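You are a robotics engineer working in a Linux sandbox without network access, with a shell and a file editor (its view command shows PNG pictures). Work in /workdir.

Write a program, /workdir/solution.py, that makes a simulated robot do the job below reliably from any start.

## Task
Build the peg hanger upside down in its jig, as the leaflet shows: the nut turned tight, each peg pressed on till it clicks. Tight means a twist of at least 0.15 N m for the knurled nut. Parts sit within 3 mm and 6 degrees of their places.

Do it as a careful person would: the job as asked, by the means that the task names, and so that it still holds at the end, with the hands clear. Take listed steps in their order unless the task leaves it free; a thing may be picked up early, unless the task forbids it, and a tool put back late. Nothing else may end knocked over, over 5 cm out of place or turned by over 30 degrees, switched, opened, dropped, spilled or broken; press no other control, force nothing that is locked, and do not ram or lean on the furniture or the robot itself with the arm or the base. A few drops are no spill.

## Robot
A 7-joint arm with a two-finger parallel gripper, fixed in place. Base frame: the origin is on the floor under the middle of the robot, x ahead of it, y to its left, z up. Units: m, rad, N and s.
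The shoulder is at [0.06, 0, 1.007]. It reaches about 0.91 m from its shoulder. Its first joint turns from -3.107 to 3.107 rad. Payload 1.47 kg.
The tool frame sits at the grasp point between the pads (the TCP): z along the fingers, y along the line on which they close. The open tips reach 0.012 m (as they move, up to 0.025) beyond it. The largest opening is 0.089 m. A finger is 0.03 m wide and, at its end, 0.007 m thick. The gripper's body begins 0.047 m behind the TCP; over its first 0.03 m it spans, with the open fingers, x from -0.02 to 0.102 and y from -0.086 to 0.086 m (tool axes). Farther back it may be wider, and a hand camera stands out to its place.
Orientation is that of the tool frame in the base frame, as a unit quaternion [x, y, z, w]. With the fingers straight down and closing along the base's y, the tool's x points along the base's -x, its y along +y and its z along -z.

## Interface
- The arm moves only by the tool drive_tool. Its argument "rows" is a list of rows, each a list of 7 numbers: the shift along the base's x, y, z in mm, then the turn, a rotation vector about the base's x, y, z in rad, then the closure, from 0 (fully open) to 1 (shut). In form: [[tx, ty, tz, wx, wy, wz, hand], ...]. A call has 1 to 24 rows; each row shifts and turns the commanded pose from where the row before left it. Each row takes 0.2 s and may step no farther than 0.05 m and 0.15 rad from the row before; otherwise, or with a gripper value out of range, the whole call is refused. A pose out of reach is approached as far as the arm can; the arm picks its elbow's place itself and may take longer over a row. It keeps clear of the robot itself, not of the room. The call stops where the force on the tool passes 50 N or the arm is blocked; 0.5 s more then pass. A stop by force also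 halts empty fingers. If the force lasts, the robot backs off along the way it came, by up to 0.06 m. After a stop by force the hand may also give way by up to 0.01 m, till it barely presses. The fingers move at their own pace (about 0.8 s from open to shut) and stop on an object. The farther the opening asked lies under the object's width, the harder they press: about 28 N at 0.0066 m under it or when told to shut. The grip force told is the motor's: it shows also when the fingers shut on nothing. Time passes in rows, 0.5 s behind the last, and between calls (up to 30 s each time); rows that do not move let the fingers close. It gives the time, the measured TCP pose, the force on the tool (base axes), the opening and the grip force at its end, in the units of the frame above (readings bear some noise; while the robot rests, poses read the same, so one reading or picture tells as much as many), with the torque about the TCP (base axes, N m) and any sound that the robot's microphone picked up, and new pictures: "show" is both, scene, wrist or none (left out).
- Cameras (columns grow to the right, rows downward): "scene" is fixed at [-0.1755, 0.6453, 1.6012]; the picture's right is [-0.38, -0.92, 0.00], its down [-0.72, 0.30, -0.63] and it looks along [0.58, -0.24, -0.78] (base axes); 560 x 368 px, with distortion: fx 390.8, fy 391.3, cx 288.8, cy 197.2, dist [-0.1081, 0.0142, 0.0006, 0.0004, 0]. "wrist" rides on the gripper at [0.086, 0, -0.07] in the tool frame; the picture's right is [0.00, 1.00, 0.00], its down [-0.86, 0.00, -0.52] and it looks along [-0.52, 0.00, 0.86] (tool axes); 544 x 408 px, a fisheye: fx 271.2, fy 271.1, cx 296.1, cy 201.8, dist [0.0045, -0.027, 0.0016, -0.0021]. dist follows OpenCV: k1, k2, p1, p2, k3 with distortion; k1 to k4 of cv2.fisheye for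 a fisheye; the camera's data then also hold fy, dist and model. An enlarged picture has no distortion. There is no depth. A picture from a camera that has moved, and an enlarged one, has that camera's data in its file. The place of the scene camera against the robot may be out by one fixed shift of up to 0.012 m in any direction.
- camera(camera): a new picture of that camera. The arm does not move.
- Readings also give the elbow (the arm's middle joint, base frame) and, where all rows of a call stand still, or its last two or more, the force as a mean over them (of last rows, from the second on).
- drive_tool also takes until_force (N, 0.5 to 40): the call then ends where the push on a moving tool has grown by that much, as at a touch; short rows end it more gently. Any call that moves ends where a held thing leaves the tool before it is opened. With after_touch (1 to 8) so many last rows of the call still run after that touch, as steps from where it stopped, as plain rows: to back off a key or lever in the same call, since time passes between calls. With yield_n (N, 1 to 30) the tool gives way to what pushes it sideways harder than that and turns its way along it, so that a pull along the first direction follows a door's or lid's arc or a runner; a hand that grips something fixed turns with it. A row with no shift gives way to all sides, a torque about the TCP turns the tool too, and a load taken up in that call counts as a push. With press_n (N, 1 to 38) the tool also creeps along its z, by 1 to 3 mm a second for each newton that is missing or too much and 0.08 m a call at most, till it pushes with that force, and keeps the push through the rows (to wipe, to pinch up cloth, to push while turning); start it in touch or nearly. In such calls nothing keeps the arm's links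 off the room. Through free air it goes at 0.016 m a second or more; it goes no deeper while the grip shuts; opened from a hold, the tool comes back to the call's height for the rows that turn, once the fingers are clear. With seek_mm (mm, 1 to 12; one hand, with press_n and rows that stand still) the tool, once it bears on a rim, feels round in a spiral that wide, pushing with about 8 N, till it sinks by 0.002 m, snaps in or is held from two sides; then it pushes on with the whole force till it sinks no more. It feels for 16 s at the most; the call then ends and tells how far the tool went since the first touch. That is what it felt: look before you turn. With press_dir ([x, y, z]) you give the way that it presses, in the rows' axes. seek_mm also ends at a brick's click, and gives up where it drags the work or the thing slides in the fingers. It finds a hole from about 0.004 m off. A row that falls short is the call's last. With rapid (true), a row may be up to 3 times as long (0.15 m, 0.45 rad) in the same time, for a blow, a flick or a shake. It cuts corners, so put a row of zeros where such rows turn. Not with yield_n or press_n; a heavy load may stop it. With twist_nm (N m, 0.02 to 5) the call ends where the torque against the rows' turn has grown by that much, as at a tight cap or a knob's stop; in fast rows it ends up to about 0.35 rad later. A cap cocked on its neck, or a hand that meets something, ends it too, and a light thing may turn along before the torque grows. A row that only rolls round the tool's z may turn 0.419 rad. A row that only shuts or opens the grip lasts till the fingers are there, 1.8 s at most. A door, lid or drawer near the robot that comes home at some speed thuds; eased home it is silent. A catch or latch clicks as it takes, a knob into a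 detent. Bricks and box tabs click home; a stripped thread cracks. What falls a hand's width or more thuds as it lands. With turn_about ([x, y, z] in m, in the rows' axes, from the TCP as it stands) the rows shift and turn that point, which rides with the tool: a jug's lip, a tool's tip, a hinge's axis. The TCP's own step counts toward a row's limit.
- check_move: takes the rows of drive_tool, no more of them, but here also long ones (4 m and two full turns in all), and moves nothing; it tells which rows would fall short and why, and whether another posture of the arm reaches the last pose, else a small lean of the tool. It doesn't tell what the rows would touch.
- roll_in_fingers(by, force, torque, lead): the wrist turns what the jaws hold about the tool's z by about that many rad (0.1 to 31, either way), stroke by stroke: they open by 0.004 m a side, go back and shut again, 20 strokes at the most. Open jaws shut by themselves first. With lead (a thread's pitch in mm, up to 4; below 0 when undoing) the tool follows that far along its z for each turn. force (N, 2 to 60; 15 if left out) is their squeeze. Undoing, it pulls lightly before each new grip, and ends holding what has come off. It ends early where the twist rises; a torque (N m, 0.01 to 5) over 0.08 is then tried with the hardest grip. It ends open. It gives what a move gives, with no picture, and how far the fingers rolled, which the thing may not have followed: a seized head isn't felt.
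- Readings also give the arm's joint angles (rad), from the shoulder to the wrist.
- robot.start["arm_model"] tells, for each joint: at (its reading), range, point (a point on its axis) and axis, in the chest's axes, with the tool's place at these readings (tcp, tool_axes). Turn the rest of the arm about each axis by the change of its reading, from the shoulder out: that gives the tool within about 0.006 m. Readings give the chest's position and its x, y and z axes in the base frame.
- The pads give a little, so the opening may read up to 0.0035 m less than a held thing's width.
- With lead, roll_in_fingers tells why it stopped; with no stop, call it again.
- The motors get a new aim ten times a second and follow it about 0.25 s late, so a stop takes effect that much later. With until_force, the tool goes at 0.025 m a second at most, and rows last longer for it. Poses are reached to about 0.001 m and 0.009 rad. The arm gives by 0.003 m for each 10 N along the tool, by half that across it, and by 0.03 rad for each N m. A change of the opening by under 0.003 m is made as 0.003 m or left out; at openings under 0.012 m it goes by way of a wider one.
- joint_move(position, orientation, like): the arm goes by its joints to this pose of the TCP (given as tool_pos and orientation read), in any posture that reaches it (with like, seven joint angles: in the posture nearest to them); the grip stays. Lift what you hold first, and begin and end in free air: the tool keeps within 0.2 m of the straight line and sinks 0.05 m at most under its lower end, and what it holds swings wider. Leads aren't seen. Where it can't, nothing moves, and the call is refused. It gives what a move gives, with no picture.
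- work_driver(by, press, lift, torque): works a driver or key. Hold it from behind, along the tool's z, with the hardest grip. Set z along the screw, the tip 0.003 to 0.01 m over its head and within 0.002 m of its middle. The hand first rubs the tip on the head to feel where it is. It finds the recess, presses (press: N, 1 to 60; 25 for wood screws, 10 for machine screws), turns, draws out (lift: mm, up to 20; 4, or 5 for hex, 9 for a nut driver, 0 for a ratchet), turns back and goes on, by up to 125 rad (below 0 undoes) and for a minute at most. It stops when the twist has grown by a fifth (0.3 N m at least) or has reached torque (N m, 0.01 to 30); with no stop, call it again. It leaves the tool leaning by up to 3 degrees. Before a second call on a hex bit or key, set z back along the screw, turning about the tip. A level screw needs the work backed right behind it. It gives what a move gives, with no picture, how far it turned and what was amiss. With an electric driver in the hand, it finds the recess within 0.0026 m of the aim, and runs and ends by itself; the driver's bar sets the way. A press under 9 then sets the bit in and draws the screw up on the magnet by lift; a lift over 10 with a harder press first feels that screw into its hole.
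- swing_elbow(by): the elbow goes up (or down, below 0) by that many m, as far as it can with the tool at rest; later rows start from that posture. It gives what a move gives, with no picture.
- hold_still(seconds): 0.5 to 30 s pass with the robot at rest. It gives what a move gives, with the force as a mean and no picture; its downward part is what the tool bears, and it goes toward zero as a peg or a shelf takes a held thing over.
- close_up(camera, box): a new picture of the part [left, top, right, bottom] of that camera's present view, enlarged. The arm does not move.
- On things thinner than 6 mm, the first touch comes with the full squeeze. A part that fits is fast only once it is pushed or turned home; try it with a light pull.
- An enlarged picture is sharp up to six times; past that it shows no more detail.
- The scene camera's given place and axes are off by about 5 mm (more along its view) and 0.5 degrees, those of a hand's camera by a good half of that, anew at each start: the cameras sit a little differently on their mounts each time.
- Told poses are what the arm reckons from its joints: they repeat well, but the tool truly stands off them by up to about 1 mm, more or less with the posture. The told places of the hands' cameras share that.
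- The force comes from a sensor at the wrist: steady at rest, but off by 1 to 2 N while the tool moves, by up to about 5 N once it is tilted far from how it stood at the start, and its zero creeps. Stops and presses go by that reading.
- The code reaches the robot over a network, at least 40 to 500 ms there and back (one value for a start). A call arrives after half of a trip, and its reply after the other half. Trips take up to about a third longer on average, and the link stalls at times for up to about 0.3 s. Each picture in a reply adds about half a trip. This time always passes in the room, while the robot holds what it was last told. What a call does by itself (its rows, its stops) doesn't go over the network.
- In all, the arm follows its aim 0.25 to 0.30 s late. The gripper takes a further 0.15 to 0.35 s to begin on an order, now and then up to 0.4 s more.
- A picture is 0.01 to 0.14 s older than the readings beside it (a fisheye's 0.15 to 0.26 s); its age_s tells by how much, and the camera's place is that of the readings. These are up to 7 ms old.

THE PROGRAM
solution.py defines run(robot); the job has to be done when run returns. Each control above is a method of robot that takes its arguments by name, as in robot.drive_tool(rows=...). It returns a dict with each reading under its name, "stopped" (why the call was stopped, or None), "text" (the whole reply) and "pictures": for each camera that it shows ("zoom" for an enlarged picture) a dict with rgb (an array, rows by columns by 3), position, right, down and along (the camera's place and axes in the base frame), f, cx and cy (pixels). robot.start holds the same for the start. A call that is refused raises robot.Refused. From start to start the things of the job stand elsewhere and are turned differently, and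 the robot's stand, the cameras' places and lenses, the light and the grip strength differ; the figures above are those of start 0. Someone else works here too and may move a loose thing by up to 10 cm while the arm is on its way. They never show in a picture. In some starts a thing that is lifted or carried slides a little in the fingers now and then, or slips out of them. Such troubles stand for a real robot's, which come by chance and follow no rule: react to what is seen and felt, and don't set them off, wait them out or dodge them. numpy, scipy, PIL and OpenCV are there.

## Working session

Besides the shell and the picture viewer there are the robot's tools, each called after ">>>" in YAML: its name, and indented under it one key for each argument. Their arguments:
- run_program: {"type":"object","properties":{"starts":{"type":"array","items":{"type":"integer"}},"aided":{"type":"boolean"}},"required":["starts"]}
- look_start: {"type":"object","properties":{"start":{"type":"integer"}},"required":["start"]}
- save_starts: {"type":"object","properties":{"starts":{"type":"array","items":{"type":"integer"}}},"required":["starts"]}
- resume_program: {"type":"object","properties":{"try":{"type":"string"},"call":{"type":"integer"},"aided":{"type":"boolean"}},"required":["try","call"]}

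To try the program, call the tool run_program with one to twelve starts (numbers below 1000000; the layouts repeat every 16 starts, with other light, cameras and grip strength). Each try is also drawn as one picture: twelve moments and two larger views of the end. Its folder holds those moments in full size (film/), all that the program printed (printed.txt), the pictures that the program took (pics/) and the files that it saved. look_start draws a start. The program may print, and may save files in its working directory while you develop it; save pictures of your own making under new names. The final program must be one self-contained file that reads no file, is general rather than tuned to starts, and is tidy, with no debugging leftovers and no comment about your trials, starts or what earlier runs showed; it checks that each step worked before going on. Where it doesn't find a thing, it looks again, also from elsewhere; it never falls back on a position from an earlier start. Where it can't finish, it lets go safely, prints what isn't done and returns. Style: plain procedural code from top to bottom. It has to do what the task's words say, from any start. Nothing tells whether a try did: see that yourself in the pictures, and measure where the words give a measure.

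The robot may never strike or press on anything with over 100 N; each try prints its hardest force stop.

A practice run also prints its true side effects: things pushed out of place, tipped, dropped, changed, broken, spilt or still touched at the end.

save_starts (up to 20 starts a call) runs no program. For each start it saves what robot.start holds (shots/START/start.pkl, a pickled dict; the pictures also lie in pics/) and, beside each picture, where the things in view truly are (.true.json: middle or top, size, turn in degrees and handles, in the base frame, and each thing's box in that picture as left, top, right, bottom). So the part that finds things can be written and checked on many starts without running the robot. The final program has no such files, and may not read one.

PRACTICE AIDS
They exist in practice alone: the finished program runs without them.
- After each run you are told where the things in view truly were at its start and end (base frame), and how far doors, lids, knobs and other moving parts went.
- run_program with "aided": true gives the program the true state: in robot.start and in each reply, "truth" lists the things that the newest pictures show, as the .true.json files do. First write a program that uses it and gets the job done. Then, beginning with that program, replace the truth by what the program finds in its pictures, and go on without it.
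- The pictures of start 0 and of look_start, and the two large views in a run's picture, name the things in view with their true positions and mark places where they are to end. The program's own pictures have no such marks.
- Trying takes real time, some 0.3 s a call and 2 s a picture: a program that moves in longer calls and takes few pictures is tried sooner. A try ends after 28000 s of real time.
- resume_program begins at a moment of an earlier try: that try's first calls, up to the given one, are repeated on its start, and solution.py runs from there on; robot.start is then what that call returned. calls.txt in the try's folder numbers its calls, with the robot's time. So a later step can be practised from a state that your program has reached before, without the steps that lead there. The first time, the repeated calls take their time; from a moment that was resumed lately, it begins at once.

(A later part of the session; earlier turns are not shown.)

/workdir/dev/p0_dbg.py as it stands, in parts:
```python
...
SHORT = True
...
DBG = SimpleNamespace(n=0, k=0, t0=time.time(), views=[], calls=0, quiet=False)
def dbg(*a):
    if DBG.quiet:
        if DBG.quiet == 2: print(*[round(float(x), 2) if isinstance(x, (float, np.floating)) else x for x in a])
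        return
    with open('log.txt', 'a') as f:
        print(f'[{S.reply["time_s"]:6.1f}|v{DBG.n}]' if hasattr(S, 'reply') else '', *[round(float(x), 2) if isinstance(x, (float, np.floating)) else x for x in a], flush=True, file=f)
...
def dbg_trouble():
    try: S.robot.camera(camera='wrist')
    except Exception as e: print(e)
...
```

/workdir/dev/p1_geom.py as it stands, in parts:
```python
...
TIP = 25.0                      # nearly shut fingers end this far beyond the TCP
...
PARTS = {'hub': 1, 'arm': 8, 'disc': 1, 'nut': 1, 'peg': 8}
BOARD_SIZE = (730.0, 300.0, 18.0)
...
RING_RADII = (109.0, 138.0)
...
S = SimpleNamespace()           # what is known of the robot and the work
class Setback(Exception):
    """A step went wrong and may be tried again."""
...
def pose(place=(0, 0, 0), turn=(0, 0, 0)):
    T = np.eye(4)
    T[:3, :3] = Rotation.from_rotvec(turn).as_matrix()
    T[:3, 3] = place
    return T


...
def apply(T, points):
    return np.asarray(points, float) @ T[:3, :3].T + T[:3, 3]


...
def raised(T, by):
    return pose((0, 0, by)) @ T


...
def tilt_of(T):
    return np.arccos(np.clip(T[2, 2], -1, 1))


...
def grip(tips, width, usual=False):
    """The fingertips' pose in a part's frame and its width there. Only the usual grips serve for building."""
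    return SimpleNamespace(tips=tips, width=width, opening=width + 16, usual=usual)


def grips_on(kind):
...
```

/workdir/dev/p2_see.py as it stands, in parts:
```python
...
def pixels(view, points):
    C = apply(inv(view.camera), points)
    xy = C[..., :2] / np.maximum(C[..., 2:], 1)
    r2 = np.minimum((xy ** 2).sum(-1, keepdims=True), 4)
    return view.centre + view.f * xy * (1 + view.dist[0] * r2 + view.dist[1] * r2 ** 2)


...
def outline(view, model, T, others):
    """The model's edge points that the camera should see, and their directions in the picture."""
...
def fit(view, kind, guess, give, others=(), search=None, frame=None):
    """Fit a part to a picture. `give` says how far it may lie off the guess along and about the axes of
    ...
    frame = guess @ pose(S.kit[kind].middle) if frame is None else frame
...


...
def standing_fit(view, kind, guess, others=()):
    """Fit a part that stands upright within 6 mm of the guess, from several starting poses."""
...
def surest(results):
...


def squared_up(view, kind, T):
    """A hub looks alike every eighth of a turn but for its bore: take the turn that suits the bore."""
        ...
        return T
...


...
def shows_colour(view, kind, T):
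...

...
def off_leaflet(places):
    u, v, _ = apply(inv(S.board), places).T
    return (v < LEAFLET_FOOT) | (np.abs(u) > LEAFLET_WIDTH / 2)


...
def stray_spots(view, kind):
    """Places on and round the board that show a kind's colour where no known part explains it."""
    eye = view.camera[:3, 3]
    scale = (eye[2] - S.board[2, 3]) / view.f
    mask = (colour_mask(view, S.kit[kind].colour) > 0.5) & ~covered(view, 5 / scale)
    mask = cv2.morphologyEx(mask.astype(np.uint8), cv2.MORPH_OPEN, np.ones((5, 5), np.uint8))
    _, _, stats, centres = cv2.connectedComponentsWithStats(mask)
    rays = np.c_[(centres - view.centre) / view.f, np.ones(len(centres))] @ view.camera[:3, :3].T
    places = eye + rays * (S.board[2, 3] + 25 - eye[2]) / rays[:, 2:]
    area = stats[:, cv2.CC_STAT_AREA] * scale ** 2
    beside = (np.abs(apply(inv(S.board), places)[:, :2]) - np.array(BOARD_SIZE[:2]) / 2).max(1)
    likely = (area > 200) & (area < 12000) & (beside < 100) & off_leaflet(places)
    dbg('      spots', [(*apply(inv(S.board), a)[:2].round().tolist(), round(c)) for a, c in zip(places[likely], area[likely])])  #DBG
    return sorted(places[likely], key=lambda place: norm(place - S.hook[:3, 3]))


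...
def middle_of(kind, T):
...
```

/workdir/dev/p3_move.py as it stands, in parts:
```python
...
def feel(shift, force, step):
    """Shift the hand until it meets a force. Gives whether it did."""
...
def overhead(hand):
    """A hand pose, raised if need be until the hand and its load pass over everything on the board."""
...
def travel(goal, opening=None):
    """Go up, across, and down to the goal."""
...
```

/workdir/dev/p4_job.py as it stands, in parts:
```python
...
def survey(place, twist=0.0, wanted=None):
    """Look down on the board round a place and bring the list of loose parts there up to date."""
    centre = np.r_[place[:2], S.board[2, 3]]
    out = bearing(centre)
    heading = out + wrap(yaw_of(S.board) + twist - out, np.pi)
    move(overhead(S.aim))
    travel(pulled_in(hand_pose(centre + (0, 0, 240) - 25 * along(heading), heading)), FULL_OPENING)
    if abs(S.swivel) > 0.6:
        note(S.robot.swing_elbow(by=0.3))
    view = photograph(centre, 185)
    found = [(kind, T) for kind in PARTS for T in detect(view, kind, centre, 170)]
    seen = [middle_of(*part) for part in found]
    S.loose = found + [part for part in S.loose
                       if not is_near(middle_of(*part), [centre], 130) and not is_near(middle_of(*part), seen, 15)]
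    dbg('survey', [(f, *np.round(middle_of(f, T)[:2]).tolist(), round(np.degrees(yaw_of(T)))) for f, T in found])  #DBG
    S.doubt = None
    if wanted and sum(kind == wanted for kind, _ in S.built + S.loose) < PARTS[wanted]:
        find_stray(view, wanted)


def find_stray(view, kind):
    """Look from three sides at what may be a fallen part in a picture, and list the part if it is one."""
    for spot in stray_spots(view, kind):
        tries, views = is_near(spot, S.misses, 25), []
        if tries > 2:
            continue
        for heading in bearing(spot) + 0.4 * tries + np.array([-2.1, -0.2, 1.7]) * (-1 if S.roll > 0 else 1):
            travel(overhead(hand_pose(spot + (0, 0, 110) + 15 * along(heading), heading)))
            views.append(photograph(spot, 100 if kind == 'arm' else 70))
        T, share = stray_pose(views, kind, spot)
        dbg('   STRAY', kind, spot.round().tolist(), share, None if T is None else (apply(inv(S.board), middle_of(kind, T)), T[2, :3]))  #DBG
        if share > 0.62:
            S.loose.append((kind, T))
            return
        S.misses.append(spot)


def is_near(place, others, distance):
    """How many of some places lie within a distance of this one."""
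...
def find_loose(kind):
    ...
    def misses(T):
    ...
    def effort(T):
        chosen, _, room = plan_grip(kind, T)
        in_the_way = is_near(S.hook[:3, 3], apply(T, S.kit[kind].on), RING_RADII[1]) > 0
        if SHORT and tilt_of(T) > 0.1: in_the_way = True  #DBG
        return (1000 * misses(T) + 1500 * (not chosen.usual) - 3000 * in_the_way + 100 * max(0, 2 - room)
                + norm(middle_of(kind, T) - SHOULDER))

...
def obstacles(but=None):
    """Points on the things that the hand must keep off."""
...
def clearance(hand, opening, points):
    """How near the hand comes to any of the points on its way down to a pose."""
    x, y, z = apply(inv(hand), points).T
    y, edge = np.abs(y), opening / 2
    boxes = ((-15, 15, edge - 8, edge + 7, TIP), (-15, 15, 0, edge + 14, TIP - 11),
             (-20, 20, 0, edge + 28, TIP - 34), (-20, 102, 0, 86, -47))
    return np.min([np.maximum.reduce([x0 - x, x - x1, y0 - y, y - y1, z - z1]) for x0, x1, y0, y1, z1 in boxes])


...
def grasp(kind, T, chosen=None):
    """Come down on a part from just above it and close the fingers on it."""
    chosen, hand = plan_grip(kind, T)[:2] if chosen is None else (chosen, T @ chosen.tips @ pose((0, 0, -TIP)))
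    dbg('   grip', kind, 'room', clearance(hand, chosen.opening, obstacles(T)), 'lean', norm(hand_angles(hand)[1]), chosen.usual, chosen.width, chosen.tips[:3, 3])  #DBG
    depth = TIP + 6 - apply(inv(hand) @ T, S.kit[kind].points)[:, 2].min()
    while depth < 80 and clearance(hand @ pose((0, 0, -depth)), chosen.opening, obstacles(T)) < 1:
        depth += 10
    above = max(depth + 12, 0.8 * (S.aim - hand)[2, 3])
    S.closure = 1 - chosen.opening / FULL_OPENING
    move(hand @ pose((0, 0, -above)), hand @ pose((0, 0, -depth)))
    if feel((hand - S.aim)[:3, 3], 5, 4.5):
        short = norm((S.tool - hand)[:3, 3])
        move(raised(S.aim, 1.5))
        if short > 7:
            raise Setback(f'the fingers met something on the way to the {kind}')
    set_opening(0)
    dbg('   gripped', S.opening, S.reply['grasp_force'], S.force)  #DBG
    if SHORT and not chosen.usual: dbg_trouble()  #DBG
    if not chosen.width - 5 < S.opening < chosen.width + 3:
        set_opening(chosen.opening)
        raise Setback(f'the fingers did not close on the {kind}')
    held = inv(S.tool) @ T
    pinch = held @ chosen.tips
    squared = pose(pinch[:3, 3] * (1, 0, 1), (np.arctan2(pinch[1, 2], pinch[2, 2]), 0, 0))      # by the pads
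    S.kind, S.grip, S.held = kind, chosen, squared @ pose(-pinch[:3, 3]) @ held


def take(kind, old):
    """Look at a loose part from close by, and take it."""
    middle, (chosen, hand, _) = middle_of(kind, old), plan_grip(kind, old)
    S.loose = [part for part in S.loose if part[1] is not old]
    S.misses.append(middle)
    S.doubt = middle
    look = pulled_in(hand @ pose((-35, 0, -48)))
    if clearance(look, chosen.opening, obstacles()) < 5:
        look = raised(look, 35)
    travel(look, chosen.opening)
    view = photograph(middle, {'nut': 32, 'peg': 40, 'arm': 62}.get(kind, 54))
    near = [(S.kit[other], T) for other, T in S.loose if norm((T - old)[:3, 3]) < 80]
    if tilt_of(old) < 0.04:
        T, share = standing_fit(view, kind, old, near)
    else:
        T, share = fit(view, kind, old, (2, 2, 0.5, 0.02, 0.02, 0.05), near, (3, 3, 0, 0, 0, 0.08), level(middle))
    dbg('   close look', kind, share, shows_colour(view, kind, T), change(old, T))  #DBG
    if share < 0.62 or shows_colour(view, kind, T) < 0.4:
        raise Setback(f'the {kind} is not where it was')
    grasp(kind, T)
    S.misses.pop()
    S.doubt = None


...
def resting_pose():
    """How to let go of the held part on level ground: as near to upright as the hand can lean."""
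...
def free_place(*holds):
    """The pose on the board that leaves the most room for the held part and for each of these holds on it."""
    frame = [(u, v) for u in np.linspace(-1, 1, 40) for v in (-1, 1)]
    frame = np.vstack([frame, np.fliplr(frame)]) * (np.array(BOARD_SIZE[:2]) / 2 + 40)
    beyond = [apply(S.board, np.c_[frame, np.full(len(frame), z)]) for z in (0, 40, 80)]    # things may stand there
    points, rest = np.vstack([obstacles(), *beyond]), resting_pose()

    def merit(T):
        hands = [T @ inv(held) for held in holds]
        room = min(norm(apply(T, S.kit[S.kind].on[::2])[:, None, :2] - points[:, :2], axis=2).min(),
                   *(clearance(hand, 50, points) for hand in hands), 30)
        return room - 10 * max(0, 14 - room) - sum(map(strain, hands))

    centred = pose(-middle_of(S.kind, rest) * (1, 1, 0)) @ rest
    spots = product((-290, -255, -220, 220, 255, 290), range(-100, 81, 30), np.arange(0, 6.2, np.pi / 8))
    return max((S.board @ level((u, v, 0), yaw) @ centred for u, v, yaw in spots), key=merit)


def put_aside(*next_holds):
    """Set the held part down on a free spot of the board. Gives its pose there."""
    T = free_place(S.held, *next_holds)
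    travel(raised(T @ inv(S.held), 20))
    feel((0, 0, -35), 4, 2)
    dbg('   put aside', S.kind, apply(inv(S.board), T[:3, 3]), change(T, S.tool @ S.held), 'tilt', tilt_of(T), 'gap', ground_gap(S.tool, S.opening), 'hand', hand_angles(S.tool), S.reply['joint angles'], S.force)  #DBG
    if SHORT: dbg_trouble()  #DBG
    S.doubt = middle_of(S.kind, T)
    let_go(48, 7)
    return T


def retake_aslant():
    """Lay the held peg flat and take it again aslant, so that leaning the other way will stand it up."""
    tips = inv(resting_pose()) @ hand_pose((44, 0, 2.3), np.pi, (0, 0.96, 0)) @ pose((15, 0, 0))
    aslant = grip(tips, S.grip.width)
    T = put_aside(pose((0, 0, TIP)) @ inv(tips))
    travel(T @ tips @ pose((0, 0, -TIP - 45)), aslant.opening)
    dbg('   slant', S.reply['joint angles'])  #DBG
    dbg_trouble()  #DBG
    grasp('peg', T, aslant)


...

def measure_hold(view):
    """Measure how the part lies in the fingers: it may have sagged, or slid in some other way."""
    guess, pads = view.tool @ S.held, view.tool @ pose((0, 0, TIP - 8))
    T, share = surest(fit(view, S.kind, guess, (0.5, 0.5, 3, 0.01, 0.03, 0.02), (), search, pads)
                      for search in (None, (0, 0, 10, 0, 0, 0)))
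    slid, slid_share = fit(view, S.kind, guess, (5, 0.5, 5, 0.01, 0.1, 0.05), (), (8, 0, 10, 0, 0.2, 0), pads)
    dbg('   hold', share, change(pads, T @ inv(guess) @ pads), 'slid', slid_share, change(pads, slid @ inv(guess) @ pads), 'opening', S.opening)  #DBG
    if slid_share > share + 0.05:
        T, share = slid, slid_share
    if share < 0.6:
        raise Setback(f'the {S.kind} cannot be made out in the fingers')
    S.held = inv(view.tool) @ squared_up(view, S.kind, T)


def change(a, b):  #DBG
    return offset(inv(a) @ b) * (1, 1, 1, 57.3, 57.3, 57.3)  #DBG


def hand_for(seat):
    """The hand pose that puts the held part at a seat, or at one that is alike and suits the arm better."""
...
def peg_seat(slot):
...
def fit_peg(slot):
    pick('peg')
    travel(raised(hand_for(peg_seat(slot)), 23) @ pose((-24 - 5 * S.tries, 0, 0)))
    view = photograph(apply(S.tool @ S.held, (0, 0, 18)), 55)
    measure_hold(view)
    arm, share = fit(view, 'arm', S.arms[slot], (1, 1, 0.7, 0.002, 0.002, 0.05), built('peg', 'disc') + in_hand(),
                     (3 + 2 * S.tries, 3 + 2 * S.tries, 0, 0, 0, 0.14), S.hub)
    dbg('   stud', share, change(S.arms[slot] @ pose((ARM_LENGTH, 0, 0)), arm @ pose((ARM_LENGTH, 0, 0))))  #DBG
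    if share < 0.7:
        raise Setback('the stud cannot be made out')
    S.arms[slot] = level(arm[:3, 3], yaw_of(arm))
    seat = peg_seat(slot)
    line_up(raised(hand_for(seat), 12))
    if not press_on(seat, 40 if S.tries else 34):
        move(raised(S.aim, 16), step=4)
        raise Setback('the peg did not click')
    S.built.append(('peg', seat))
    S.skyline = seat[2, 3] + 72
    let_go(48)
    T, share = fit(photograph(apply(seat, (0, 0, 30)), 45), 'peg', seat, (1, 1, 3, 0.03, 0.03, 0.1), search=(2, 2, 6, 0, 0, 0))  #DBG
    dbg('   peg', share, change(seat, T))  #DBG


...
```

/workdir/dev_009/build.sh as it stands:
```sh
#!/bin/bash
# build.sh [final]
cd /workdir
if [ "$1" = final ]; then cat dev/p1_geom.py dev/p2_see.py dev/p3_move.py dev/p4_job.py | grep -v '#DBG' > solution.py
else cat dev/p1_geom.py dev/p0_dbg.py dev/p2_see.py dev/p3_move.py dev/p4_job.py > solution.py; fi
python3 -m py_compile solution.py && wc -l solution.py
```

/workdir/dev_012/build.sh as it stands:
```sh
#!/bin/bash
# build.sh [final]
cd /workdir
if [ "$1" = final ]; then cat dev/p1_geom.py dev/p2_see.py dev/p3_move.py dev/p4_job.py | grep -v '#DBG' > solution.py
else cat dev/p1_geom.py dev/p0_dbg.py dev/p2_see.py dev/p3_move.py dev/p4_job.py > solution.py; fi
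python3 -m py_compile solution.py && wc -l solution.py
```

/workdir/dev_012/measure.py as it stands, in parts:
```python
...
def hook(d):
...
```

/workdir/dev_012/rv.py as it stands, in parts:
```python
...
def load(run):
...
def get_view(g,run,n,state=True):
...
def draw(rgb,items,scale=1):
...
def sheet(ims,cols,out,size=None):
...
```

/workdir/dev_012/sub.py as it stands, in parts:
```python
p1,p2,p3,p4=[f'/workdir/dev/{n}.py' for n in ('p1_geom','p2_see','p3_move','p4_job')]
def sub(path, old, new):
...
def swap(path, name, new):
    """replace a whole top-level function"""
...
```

```bash
cd /workdir && cat > /tmp/e3.py <<'EOF'
import sys; sys.path.insert(0,'/workdir/dev')
from sub import *
sub(p4,"""    if wanted and sum(kind == wanted for kind, _ in S.built + S.loose) < PARTS[wanted]:
        find_stray(view, wanted)""","""    sure = [kind for kind, T in S.built + S.loose if not is_near(middle_of(kind, T), S.misses, 15)]
    if wanted and sure.count(wanted) < PARTS[wanted]:
        find_stray(view, wanted, centre)""")
sub(p4,"def find_stray(view, kind):","def find_stray(view, kind, centre):")
sub(p4,"    for spot in stray_spots(view, kind):\n","    for spot in sorted(stray_spots(view, kind), key=lambda spot: norm(spot - centre)):\n")
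sub(p2,"""    beside = (np.abs(apply(inv(S.board), places)[:, :2]) - np.array(BOARD_SIZE[:2]) / 2).max(1)
    likely = (area > 200) & (area < 12000) & (beside < 100) & off_leaflet(places)
""","""    u, v, _ = apply(inv(S.board), places).T
    likely = (area > 200) & (area < 12000) & (np.abs(u) < 460) & (v > -190) & (v < 250) & off_leaflet(places)
""")
sub(p2,"    return sorted(places[likely], key=lambda place: norm(place - S.hook[:3, 3]))","    return places[likely]")
sub(p4,"""        in_the_way = is_near(S.hook[:3, 3], apply(T, S.kit[kind].on), RING_RADII[1]) > 0
        if SHORT and tilt_of(T) > 0.1: in_the_way = True  #DBG
        return (1000 * misses(T) + 1500 * (not chosen.usual) - 3000 * in_the_way + 100 * max(0, 2 - room)
""","""        body = apply(inv(S.hook) @ T, S.kit[kind].on)
        on_jig = ((norm(body[:, :2], axis=1) < RING_RADII[1]) & (body[:, 2] > 0)).any()
        if SHORT and tilt_of(T) > 0.1 and room > -8: on_jig = True  #DBG
        return (1000 * misses(T) + 1500 * (not chosen.usual) - 3000 * on_jig + 100 * max(0, 2 - room)
""")
sub(p4,"(-20, 20, 0, edge + 28, TIP - 34), (-20, 102, 0, 86, -47))","(-20, 20, 0, edge + 28, TIP - 34), (-20, 102, 0, 86, -47), (-52, 102, 0, 86, -75))")
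sub(p4,"""    depth = TIP + 6 - apply(inv(hand) @ T, S.kit[kind].points)[:, 2].min()
    while depth < 80 and clearance""","""    if clearance(hand, chosen.opening, obstacles(T)) < -10:
        raise Setback(f'there is no room to grip the {kind}')
    depth = TIP + 6 - apply(inv(hand) @ T, S.kit[kind].points)[:, 2].min()
    while depth < 100 and clearance""")
sub(p4,"""    if clearance(look, chosen.opening, obstacles()) < 5:
        look = raised(look, 35)
""","""    while clearance(look, chosen.opening, obstacles()) < 5 and look[2, 3] < overhead(look)[2, 3]:
        look = raised(look, 20)
""")
sub(p4,"""        T, share = standing_fit(view, kind, old, near)
    else:""","""        T, share = standing_fit(view, kind, old, near)
        share *= shows_colour(view, kind, T) > 0.4
    else:""")
sub(p4,"    if share < 0.62 or shows_colour(view, kind, T) < 0.4:\n","    if share < 0.62:\n")
sub(p4,"""    points, rest = np.vstack([obstacles(), *beyond]), resting_pose()""","""    points, rest = np.vstack([obstacles(), *beyond, *S.misses]), resting_pose()""")
sub(p4,"""    travel(raised(T @ inv(S.held), 20))
    feel((0, 0, -35), 4, 2)""","""    travel(raised(T @ inv(S.held), 30))
    feel((0, 0, -45), 4, 2)""")
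sub(p4,"""    travel(T @ tips @ pose((0, 0, -TIP - 45)), aslant.opening)
    dbg('   slant', S.reply['joint angles'])  #DBG
    dbg_trouble()  #DBG
    grasp('peg', T, aslant)
""","""    S.misses.append(middle_of('peg', T))
    travel(T @ tips @ pose((0, 0, -TIP - 60)), aslant.opening)
    dbg('   slant', S.reply['joint angles'])  #DBG
    grasp('peg', T, aslant)
    S.misses.pop()
""")
swap(p4,'measure_hold','''
def measure_hold(view):
    """Measure how the part lies in the fingers: it may have sagged, or slid in some other way."""
    guess, pads = view.tool @ S.held, view.tool @ pose((0, 0, TIP - 8))
    T, share = surest(fit(view, S.kind, guess, (0.5, 0.5, 3, 0.01, 0.03, 0.02), (), search, pads)
                      for search in (None, (0, 0, 10, 0, 0, 0)))
    slid, slid_share = surest(fit(view, S.kind, view.tool @ pose((0, 0, sag)) @ S.held, (5, 0.5, 5, 0.01, 0.1, 0.05),
                                  (), (8, 0, 10, 0, 0.2, 0), pads) for sag in ((0, 14, 28) if S.kind == 'peg' else [0]))
    dbg('   hold', share, change(pads, T @ inv(guess) @ pads), 'slid', slid_share, change(pads, slid @ inv(guess) @ pads), 'opening', S.opening)  #DBG
    if slid_share > share + 0.05:
        T, share = slid, slid_share
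    if share < 0.66:
        raise Setback(f'the {S.kind} cannot be made out in the fingers')
    S.held = inv(view.tool) @ squared_up(view, S.kind, T)
    if S.kind == 'peg' and (S.held @ S.grip.tips)[2, 3] > TIP + 12:
        S.grip = grip(S.grip.tips, S.grip.width)
        raise Setback('the peg has slid too far to be pressed on')
''')
sub(p4,"hand_for(peg_seat(slot)), 23)","hand_for(peg_seat(slot)), 30)")
EOF
python3 /tmp/e3.py; dev/build.sh; cat > dev/t_hold.py <<'EOF'
import sys; sys.path.insert(0,'/workdir/dev')
from rv import *
g=load(0); S=g['S']; g['DBG'].quiet=2
globals().update({k:v for k,v in g.items() if k not in globals()})
ims=[]
for a in sys.argv[1:]:
    run,n=a.split(':'); v=get_view(g,run,int(n))
    if not hasattr(S,'grip'): S.grip=grips_on(S.kind)[0]
    try: measure_hold(v)
    except Setback as e: print(e)
    T=v.tool@S.held; p,_=outline(v,S.kit[S.kind],T,()); uv=pixels(v,apply(T,p))
    ims.append(draw(v.raw,[(uv,[1]*len(p))],2)[100:900,250:850])
sheet(ims,4,'/workdir/pics/a.png',450)
EOF
python3 dev/t_hold.py 013_start104:57 013_start104:62 013_start104:63 013_start104:64
```

```text
1480 solution.py
   hold 1.0 [ 0.1   0.06  0.07 -0.02 -0.38  0.21] slid 1.0 [ 0.34  0.05 -0.14 -0.03 -0.55  0.29] opening 12.1
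   hold 0.56 [-0.1   0.22  3.35 -0.44  0.01  0.53] slid 0.95 [ 1.17  0.41 27.74 -1.48  4.54  1.44] opening 12.1
the peg has slid too far to be pressed on
   hold 0.6 [-0.1   0.15  3.67 -0.51 -0.29  0.68] slid 0.93 [ 1.1   0.39 26.6  -1.57  5.    1.16] opening 12.1
the peg has slid too far to be pressed on
   hold 0.63 [0.15 0.35 5.11 0.15 0.42 0.36] slid 0.73 [-10.75  -0.5    4.8    0.02 -10.12   0.43] opening 12.1
```

View /workdir/pics/a.png

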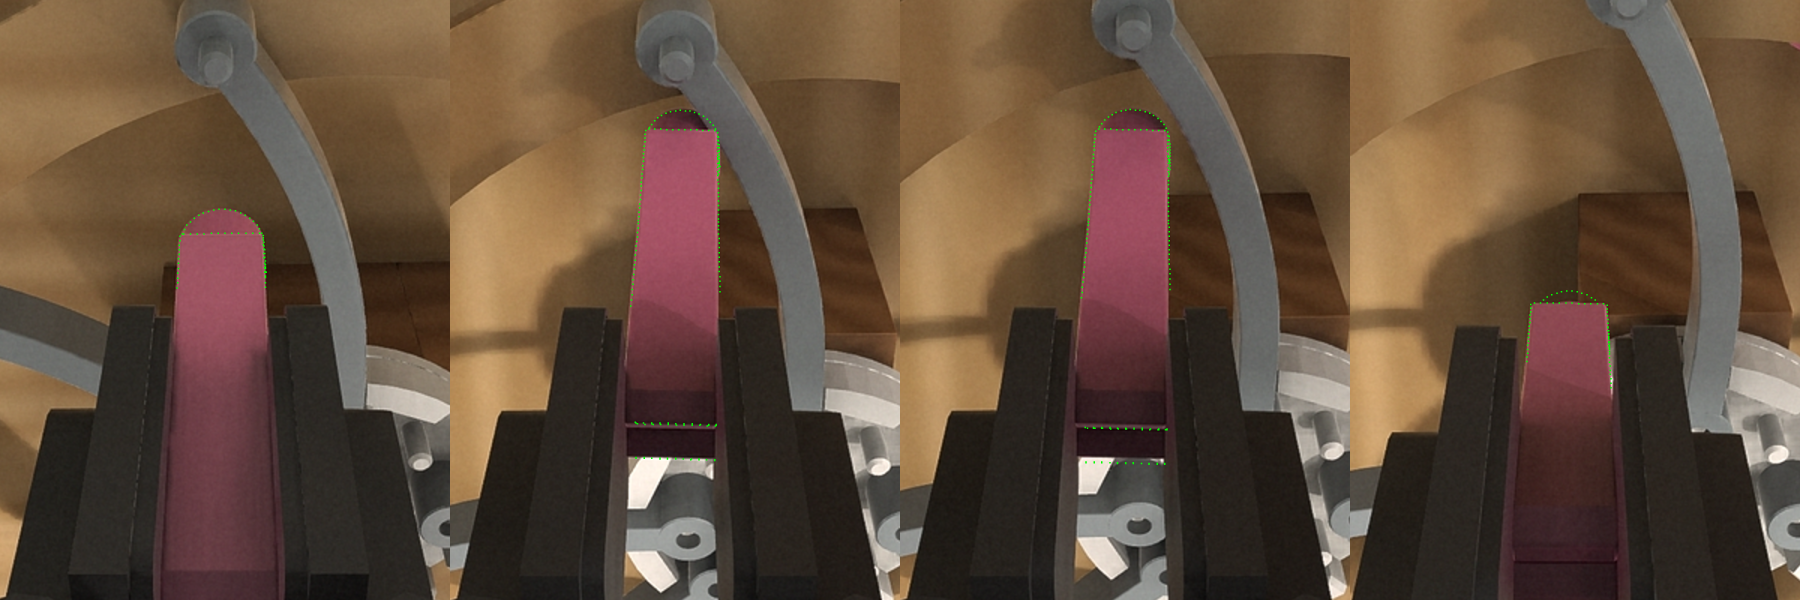

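>>> run_program:
  starts: [100,101,102,104,106,107]

```text
start 100: the program ran to its end; ended at 593 s after 294 calls; force stops 0; side effects: none; picture: runs/014_start100/film.png
truly, at the start (base frame, m): slotted hub middle [0.678, 0.329, 0.777], turned -45.0 degrees; curved hanger arm middle [0.356, 0.69, 0.772], turned -58.0 degrees; curved hanger arm middle [0.331, 0.665, 0.772], turned -58.0 degrees; curved hanger arm middle [0.307, 0.64, 0.772], turned -58.0 degrees; curved hanger arm middle [0.282, 0.615, 0.772], turned -58.0 degrees; curved hanger arm middle [0.257, 0.591, 0.772], turned -58.0 degrees; curved hanger arm middle [0.232, 0.566, 0.772], turned -58.0 degrees; curved hanger arm middle [0.208, 0.541, 0.772], turned -58.0 degrees; curved hanger arm middle [0.183, 0.516, 0.772], turned -58.0 degrees; clamp disc middle [0.747, 0.26, 0.769], turned -45.0 degrees; clothes peg middle [0.549, 0.245, 0.796], turned -45.0 degrees; clothes peg middle [0.585, 0.21, 0.796], turned -45.0 degrees; clothes peg middle [0.62, 0.175, 0.796], turned -45.0 degrees; clothes peg middle [0.655, 0.139, 0.796], turned -45.0 degrees; clothes peg middle [0.5, 0.196, 0.796], turned -45.0 degrees; clothes peg middle [0.535, 0.161, 0.796], turned -45.0 degrees
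truly, at the end (base frame, m): slotted hub middle [0.448, 0.413, 0.836], turned -45.0 degrees; curved hanger arm middle [0.356, 0.69, 0.772], turned -58.0 degrees; curved hanger arm middle [0.331, 0.665, 0.772], turned -58.0 degrees; curved hanger arm middle [0.436, 0.487, 0.835], turned 90.0 degrees; curved hanger arm middle [0.376, 0.428, 0.772], turned -125.0 degrees; curved hanger arm middle [0.509, 0.371, 0.835], turned -44.0 degrees; curved hanger arm middle [0.317, 0.525, 0.768], turned -32.0 degrees; curved hanger arm middle [0.491, 0.474, 0.835], turned 46.0 degrees; curved hanger arm middle [0.405, 0.352, 0.835], turned -134.0 degrees; clamp disc middle [0.747, 0.259, 0.769], turned -45.0 degrees; clothes peg middle [0.553, 0.347, 0.873], turned -45.0 degrees; clothes peg middle [0.585, 0.21, 0.796], turned -45.0 degrees; clothes peg middle [0.62, 0.175, 0.796], turned -45.0 degrees; clothes peg middle [0.655, 0.139, 0.796], turned -45.0 degrees; clothes peg middle [0.328, 0.604, 0.796], turned -158.0 degrees; clothes peg middle [0.515, 0.518, 0.873], turned -135.0 degrees
arm 6: the arm is not where it was
arm 6: the arm is not where it was
The hanger is built.

start 101: the program ran to its end; ended at 489 s after 248 calls; force stops 0; side effects: none; picture: runs/014_start101/film.png
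truly, at the start (base frame, m): slotted hub middle [0.562, -0.197, 0.777], turned -90.0 degrees; curved hanger arm middle [0.589, 0.286, 0.772], turned -103.0 degrees; curved hanger arm middle [0.554, 0.286, 0.772], turned -103.0 degrees; curved hanger arm middle [0.519, 0.286, 0.772], turned -103.0 degrees; curved hanger arm middle [0.484, 0.286, 0.772], turned -103.0 degrees; curved hanger arm middle [0.449, 0.286, 0.772], turned -103.0 degrees; curved hanger arm middle [0.414, 0.286, 0.772], turned -103.0 degrees; curved hanger arm middle [0.379, 0.286, 0.772], turned -103.0 degrees; curved hanger arm middle [0.344, 0.286, 0.772], turned -103.0 degrees; clamp disc middle [0.562, -0.295, 0.769], turned -90.0 degrees; clothes peg middle [0.412, -0.165, 0.796], turned -90.0 degrees; clothes peg middle [0.412, -0.215, 0.796], turned -90.0 degrees; clothes peg middle [0.412, -0.265, 0.796], turned -90.0 degrees; clothes peg middle [0.412, -0.315, 0.796], turned -90.0 degrees; clothes peg middle [0.342, -0.165, 0.796], turned -90.0 degrees; clothes peg middle [0.342, -0.215, 0.796], turned -90.0 degrees
truly, at the end (base frame, m): slotted hub middle [0.459, 0.026, 0.836], turned -90.0 degrees; curved hanger arm middle [0.589, 0.286, 0.772], turned -103.0 degrees; curved hanger arm middle [0.554, 0.286, 0.772], turned -103.0 degrees; curved hanger arm middle [0.502, 0.087, 0.835], turned 45.0 degrees; curved hanger arm middle [0.406, 0.181, 0.778], turned -143.0 degrees; curved hanger arm middle [0.472, -0.048, 0.835], turned -89.0 degrees; curved hanger arm middle [0.451, 0.207, 0.768], turned 152.0 degrees; curved hanger arm middle [0.532, 0.038, 0.835], turned 0.0 degrees; curved hanger arm middle [0.386, 0.012, 0.835], turned -179.0 degrees; clamp disc middle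 [0.562, -0.295, 0.769], turned -90.0 degrees; clothes peg middle [0.434, -0.138, 0.767], turned 97.0 degrees; clothes peg middle [0.411, -0.215, 0.796], turned -86.0 degrees; clothes peg middle [0.412, -0.265, 0.796], turned -90.0 degrees; clothes peg middle [0.412, -0.315, 0.796], turned -90.0 degrees; clothes peg middle [0.431, -0.206, 0.767], turned -132.0 degrees; clothes peg middle [0.581, 0.051, 0.873], turned -179.0 degrees
arm 3: the fingers did not close on the arm
The hanger is built.

start 102: the program ran to its end; ended at 401 s after 222 calls; force stops 0; side effects: none; picture: runs/014_start102/film.png
truly, at the start (base frame, m): slotted hub middle [0.562, -0.197, 0.777], turned -90.0 degrees; curved hanger arm middle [0.589, 0.286, 0.772], turned -103.0 degrees; curved hanger arm middle [0.554, 0.286, 0.772], turned -103.0 degrees; curved hanger arm middle [0.519, 0.286, 0.772], turned -103.0 degrees; curved hanger arm middle [0.484, 0.286, 0.772], turned -103.0 degrees; curved hanger arm middle [0.449, 0.286, 0.772], turned -103.0 degrees; curved hanger arm middle [0.414, 0.286, 0.772], turned -103.0 degrees; curved hanger arm middle [0.379, 0.286, 0.772], turned -103.0 degrees; curved hanger arm middle [0.344, 0.286, 0.772], turned -103.0 degrees; clamp disc middle [0.562, -0.295, 0.769], turned -90.0 degrees; clothes peg middle [0.412, -0.165, 0.796], turned -90.0 degrees; clothes peg middle [0.412, -0.215, 0.796], turned -90.0 degrees; clothes peg middle [0.412, -0.265, 0.796], turned -90.0 degrees; clothes peg middle [0.412, -0.315, 0.796], turned -90.0 degrees; clothes peg middle [0.342, -0.165, 0.796], turned -90.0 degrees; clothes peg middle [0.342, -0.215, 0.796], turned -90.0 degrees
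truly, at the end (base frame, m): slotted hub middle [0.459, 0.025, 0.836], turned -91.0 degrees; curved hanger arm middle [0.589, 0.286, 0.772], turned -103.0 degrees; curved hanger arm middle [0.504, 0.085, 0.835], turned 43.0 degrees; curved hanger arm middle [0.52, 0.286, 0.772], turned -103.0 degrees; curved hanger arm middle [0.483, 0.287, 0.772], turned -104.0 degrees; curved hanger arm middle [0.471, -0.048, 0.835], turned -90.0 degrees; curved hanger arm middle [0.497, 0.257, 0.774], turned -89.0 degrees; curved hanger arm middle [0.533, 0.037, 0.835], turned 0.0 degrees; curved hanger arm middle [0.386, 0.014, 0.835], turned 180.0 degrees; clamp disc middle [0.562, -0.295, 0.769], turned -90.0 degrees; clothes peg middle [0.484, -0.096, 0.873], turned -91.0 degrees; clothes peg middle [0.412, -0.215, 0.796], turned -90.0 degrees; clothes peg middle [0.412, -0.265, 0.796], turned -90.0 degrees; clothes peg middle [0.412, -0.315, 0.796], turned -90.0 degrees; clothes peg middle [0.505, -0.217, 0.796], turned 12.0 degrees; clothes peg middle [0.581, 0.05, 0.873], turned -1.0 degrees
arm 3: the fingers met something on the way to the arm
drop: the fingers met something on the way to the arm
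peg 3: the peg is not where it was
peg 3: the peg is not where it was
The hanger is built.

start 104: the program ran to its end; ended at 404 s after 212 calls; force stops 0; side effects: none; picture: runs/014_start104/film.png
truly, at the start (base frame, m): slotted hub middle [0.562, -0.197, 0.777], turned -90.0 degrees; curved hanger arm middle [0.589, 0.286, 0.772], turned -103.0 degrees; curved hanger arm middle [0.554, 0.286, 0.772], turned -103.0 degrees; curved hanger arm middle [0.519, 0.286, 0.772], turned -103.0 degrees; curved hanger arm middle [0.484, 0.286, 0.772], turned -103.0 degrees; curved hanger arm middle [0.449, 0.286, 0.772], turned -103.0 degrees; curved hanger arm middle [0.414, 0.286, 0.772], turned -103.0 degrees; curved hanger arm middle [0.379, 0.286, 0.772], turned -103.0 degrees; curved hanger arm middle [0.344, 0.286, 0.772], turned -103.0 degrees; clamp disc middle [0.562, -0.295, 0.769], turned -90.0 degrees; clothes peg middle [0.412, -0.165, 0.796], turned -90.0 degrees; clothes peg middle [0.412, -0.215, 0.796], turned -90.0 degrees; clothes peg middle [0.412, -0.265, 0.796], turned -90.0 degrees; clothes peg middle [0.412, -0.315, 0.796], turned -90.0 degrees; clothes peg middle [0.342, -0.165, 0.796], turned -90.0 degrees; clothes peg middle [0.342, -0.215, 0.796], turned -90.0 degrees
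truly, at the end (base frame, m): slotted hub middle [0.46, 0.025, 0.836], turned -90.0 degrees; curved hanger arm middle [0.473, -0.049, 0.835], turned -89.0 degrees; curved hanger arm middle [0.503, 0.087, 0.835], turned 46.0 degrees; curved hanger arm middle [0.523, 0.288, 0.772], turned -99.0 degrees; curved hanger arm middle [0.495, 0.292, 0.772], turned -89.0 degrees; curved hanger arm middle [0.444, 0.286, 0.772], turned -111.0 degrees; curved hanger arm middle [0.449, 0.249, 0.774], turned -88.0 degrees; curved hanger arm middle [0.534, 0.038, 0.835], turned 0.0 degrees; curved hanger arm middle [0.387, 0.012, 0.835], turned -180.0 degrees; clamp disc middle [0.562, -0.295, 0.769], turned -90.0 degrees; clothes peg middle [0.412, -0.165, 0.796], turned -90.0 degrees; clothes peg middle [0.412, -0.215, 0.796], turned -90.0 degrees; clothes peg middle [0.412, -0.265, 0.796], turned -90.0 degrees; clothes peg middle [0.412, -0.315, 0.796], turned -90.0 degrees; clothes peg middle [0.514, -0.193, 0.796], turned 7.0 degrees; clothes peg middle [0.582, 0.051, 0.873], turned 0.0 degrees
arm 3: the fingers met something on the way to the arm
drop: the fingers met something on the way to the arm
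The hanger is built.

start 106: the program ran to its end; ended at 568 s after 262 calls; force stops 0; side effects: none; picture: runs/014_start106/film.png
truly, at the start (base frame, m): slotted hub middle [0.607, 0.329, 0.777], turned -45.0 degrees; curved hanger arm middle [0.285, 0.69, 0.772], turned -58.0 degrees; curved hanger arm middle [0.261, 0.665, 0.772], turned -58.0 degrees; curved hanger arm middle [0.236, 0.64, 0.772], turned -58.0 degrees; curved hanger arm middle [0.211, 0.615, 0.772], turned -58.0 degrees; curved hanger arm middle [0.186, 0.591, 0.772], turned -58.0 degrees; curved hanger arm middle [0.162, 0.566, 0.772], turned -58.0 degrees; curved hanger arm middle [0.137, 0.541, 0.772], turned -58.0 degrees; curved hanger arm middle [0.112, 0.516, 0.772], turned -58.0 degrees; clamp disc middle [0.677, 0.26, 0.769], turned -45.0 degrees; clothes peg middle [0.479, 0.245, 0.796], turned -45.0 degrees; clothes peg middle [0.514, 0.21, 0.796], turned -45.0 degrees; clothes peg middle [0.549, 0.175, 0.796], turned -45.0 degrees; clothes peg middle [0.585, 0.139, 0.796], turned -45.0 degrees; clothes peg middle [0.429, 0.196, 0.796], turned -45.0 degrees; clothes peg middle [0.465, 0.161, 0.796], turned -45.0 degrees
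truly, at the end (base frame, m): slotted hub middle [0.378, 0.413, 0.836], turned -46.0 degrees; curved hanger arm middle [0.365, 0.487, 0.835], turned 90.0 degrees; curved hanger arm middle [0.438, 0.37, 0.835], turned -44.0 degrees; curved hanger arm middle [0.236, 0.64, 0.772], turned -58.0 degrees; curved hanger arm middle [0.215, 0.622, 0.772], turned -51.0 degrees; curved hanger arm middle [0.186, 0.59, 0.772], turned -60.0 degrees; curved hanger arm middle [0.214, 0.57, 0.769], turned -38.0 degrees; curved hanger arm middle [0.42, 0.474, 0.835], turned 46.0 degrees; curved hanger arm middle [0.334, 0.353, 0.835], turned -136.0 degrees; clamp disc middle [0.676, 0.259, 0.769], turned -45.0 degrees; clothes peg middle [0.478, 0.245, 0.796], turned -45.0 degrees; clothes peg middle [0.52, 0.208, 0.797], turned -39.0 degrees; clothes peg middle [0.549, 0.174, 0.796], turned -45.0 degrees; clothes peg middle [0.584, 0.139, 0.796], turned -45.0 degrees; clothes peg middle [0.503, 0.193, 0.771], turned -23.0 degrees; clothes peg middle [0.444, 0.518, 0.873], turned -135.0 degrees
hub: the hub is not where it was
hub: the hub cannot be made out in the fingers
hub: the hub cannot be made out in the fingers
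arm 3: the fingers met something on the way to the arm
drop: the fingers met something on the way to the arm
The hanger is built.

start 107: the program ran to its end; ended at 257 s after 130 calls; force stops 0; side effects: hanger arm5 is still touched; picture: runs/014_start107/film.png
truly, at the start (base frame, m): slotted hub middle [0.572, 0.293, 0.777], turned -45.0 degrees; curved hanger arm middle [0.25, 0.654, 0.772], turned -58.0 degrees; curved hanger arm middle [0.225, 0.629, 0.772], turned -58.0 degrees; curved hanger arm middle [0.201, 0.605, 0.772], turned -58.0 degrees; curved hanger arm middle [0.176, 0.58, 0.772], turned -58.0 degrees; curved hanger arm middle [0.151, 0.555, 0.772], turned -58.0 degrees; curved hanger arm middle [0.126, 0.53, 0.772], turned -58.0 degrees; curved hanger arm middle [0.102, 0.506, 0.772], turned -58.0 degrees; curved hanger arm middle [0.077, 0.481, 0.772], turned -58.0 degrees; clamp disc middle [0.641, 0.224, 0.769], turned -45.0 degrees; clothes peg middle [0.443, 0.21, 0.796], turned -45.0 degrees; clothes peg middle [0.479, 0.175, 0.796], turned -45.0 degrees; clothes peg middle [0.514, 0.139, 0.796], turned -45.0 degrees; clothes peg middle [0.549, 0.104, 0.796], turned -45.0 degrees; clothes peg middle [0.394, 0.161, 0.796], turned -45.0 degrees; clothes peg middle [0.429, 0.125, 0.796], turned -45.0 degrees
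truly, at the end (base frame, m): slotted hub middle [0.344, 0.378, 0.836], turned -43.0 degrees; curved hanger arm middle [0.25, 0.654, 0.772], turned -58.0 degrees; curved hanger arm middle [0.225, 0.629, 0.772], turned -58.0 degrees; curved hanger arm middle [0.201, 0.605, 0.772], turned -58.0 degrees; curved hanger arm middle [0.176, 0.58, 0.772], turned -58.0 degrees; curved hanger arm middle [0.247, 0.535, 0.902], turned -93.0 degrees; curved hanger arm middle [0.406, 0.336, 0.835], turned -45.0 degrees; curved hanger arm middle [0.386, 0.44, 0.835], turned 45.0 degrees; curved hanger arm middle [0.302, 0.316, 0.835], turned -134.0 degrees; clamp disc middle [0.641, 0.224, 0.769], turned -45.0 degrees; clothes peg middle [0.443, 0.21, 0.796], turned -45.0 degrees; clothes peg middle [0.479, 0.175, 0.796], turned -45.0 degrees; clothes peg middle [0.514, 0.139, 0.796], turned -45.0 degrees; clothes peg middle [0.549, 0.104, 0.796], turned -45.0 degrees; clothes peg middle [0.394, 0.161, 0.796], turned -45.0 degrees; clothes peg middle [0.429, 0.125, 0.796], turned -45.0 degrees
drop: the arm is not where it was
arm 6: the arm did not get there (None)
arm 6: the arm did not get there (None)
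arm 6: the arm did not get there (None)
arm 6: the arm did not get there (None)
arm 6: the arm did not get there (None)
arm 6: the arm did not get there (None)
arm 6: the arm did not get there (None)
arm 6: the arm did not get there (None)
arm 6: the arm did not get there (None)
Stopped, as arm 6 went wrong again and again. Not done: arm 6, drop, peg 5, drop, peg 3.
standing clear: the arm did not get there (None)
```

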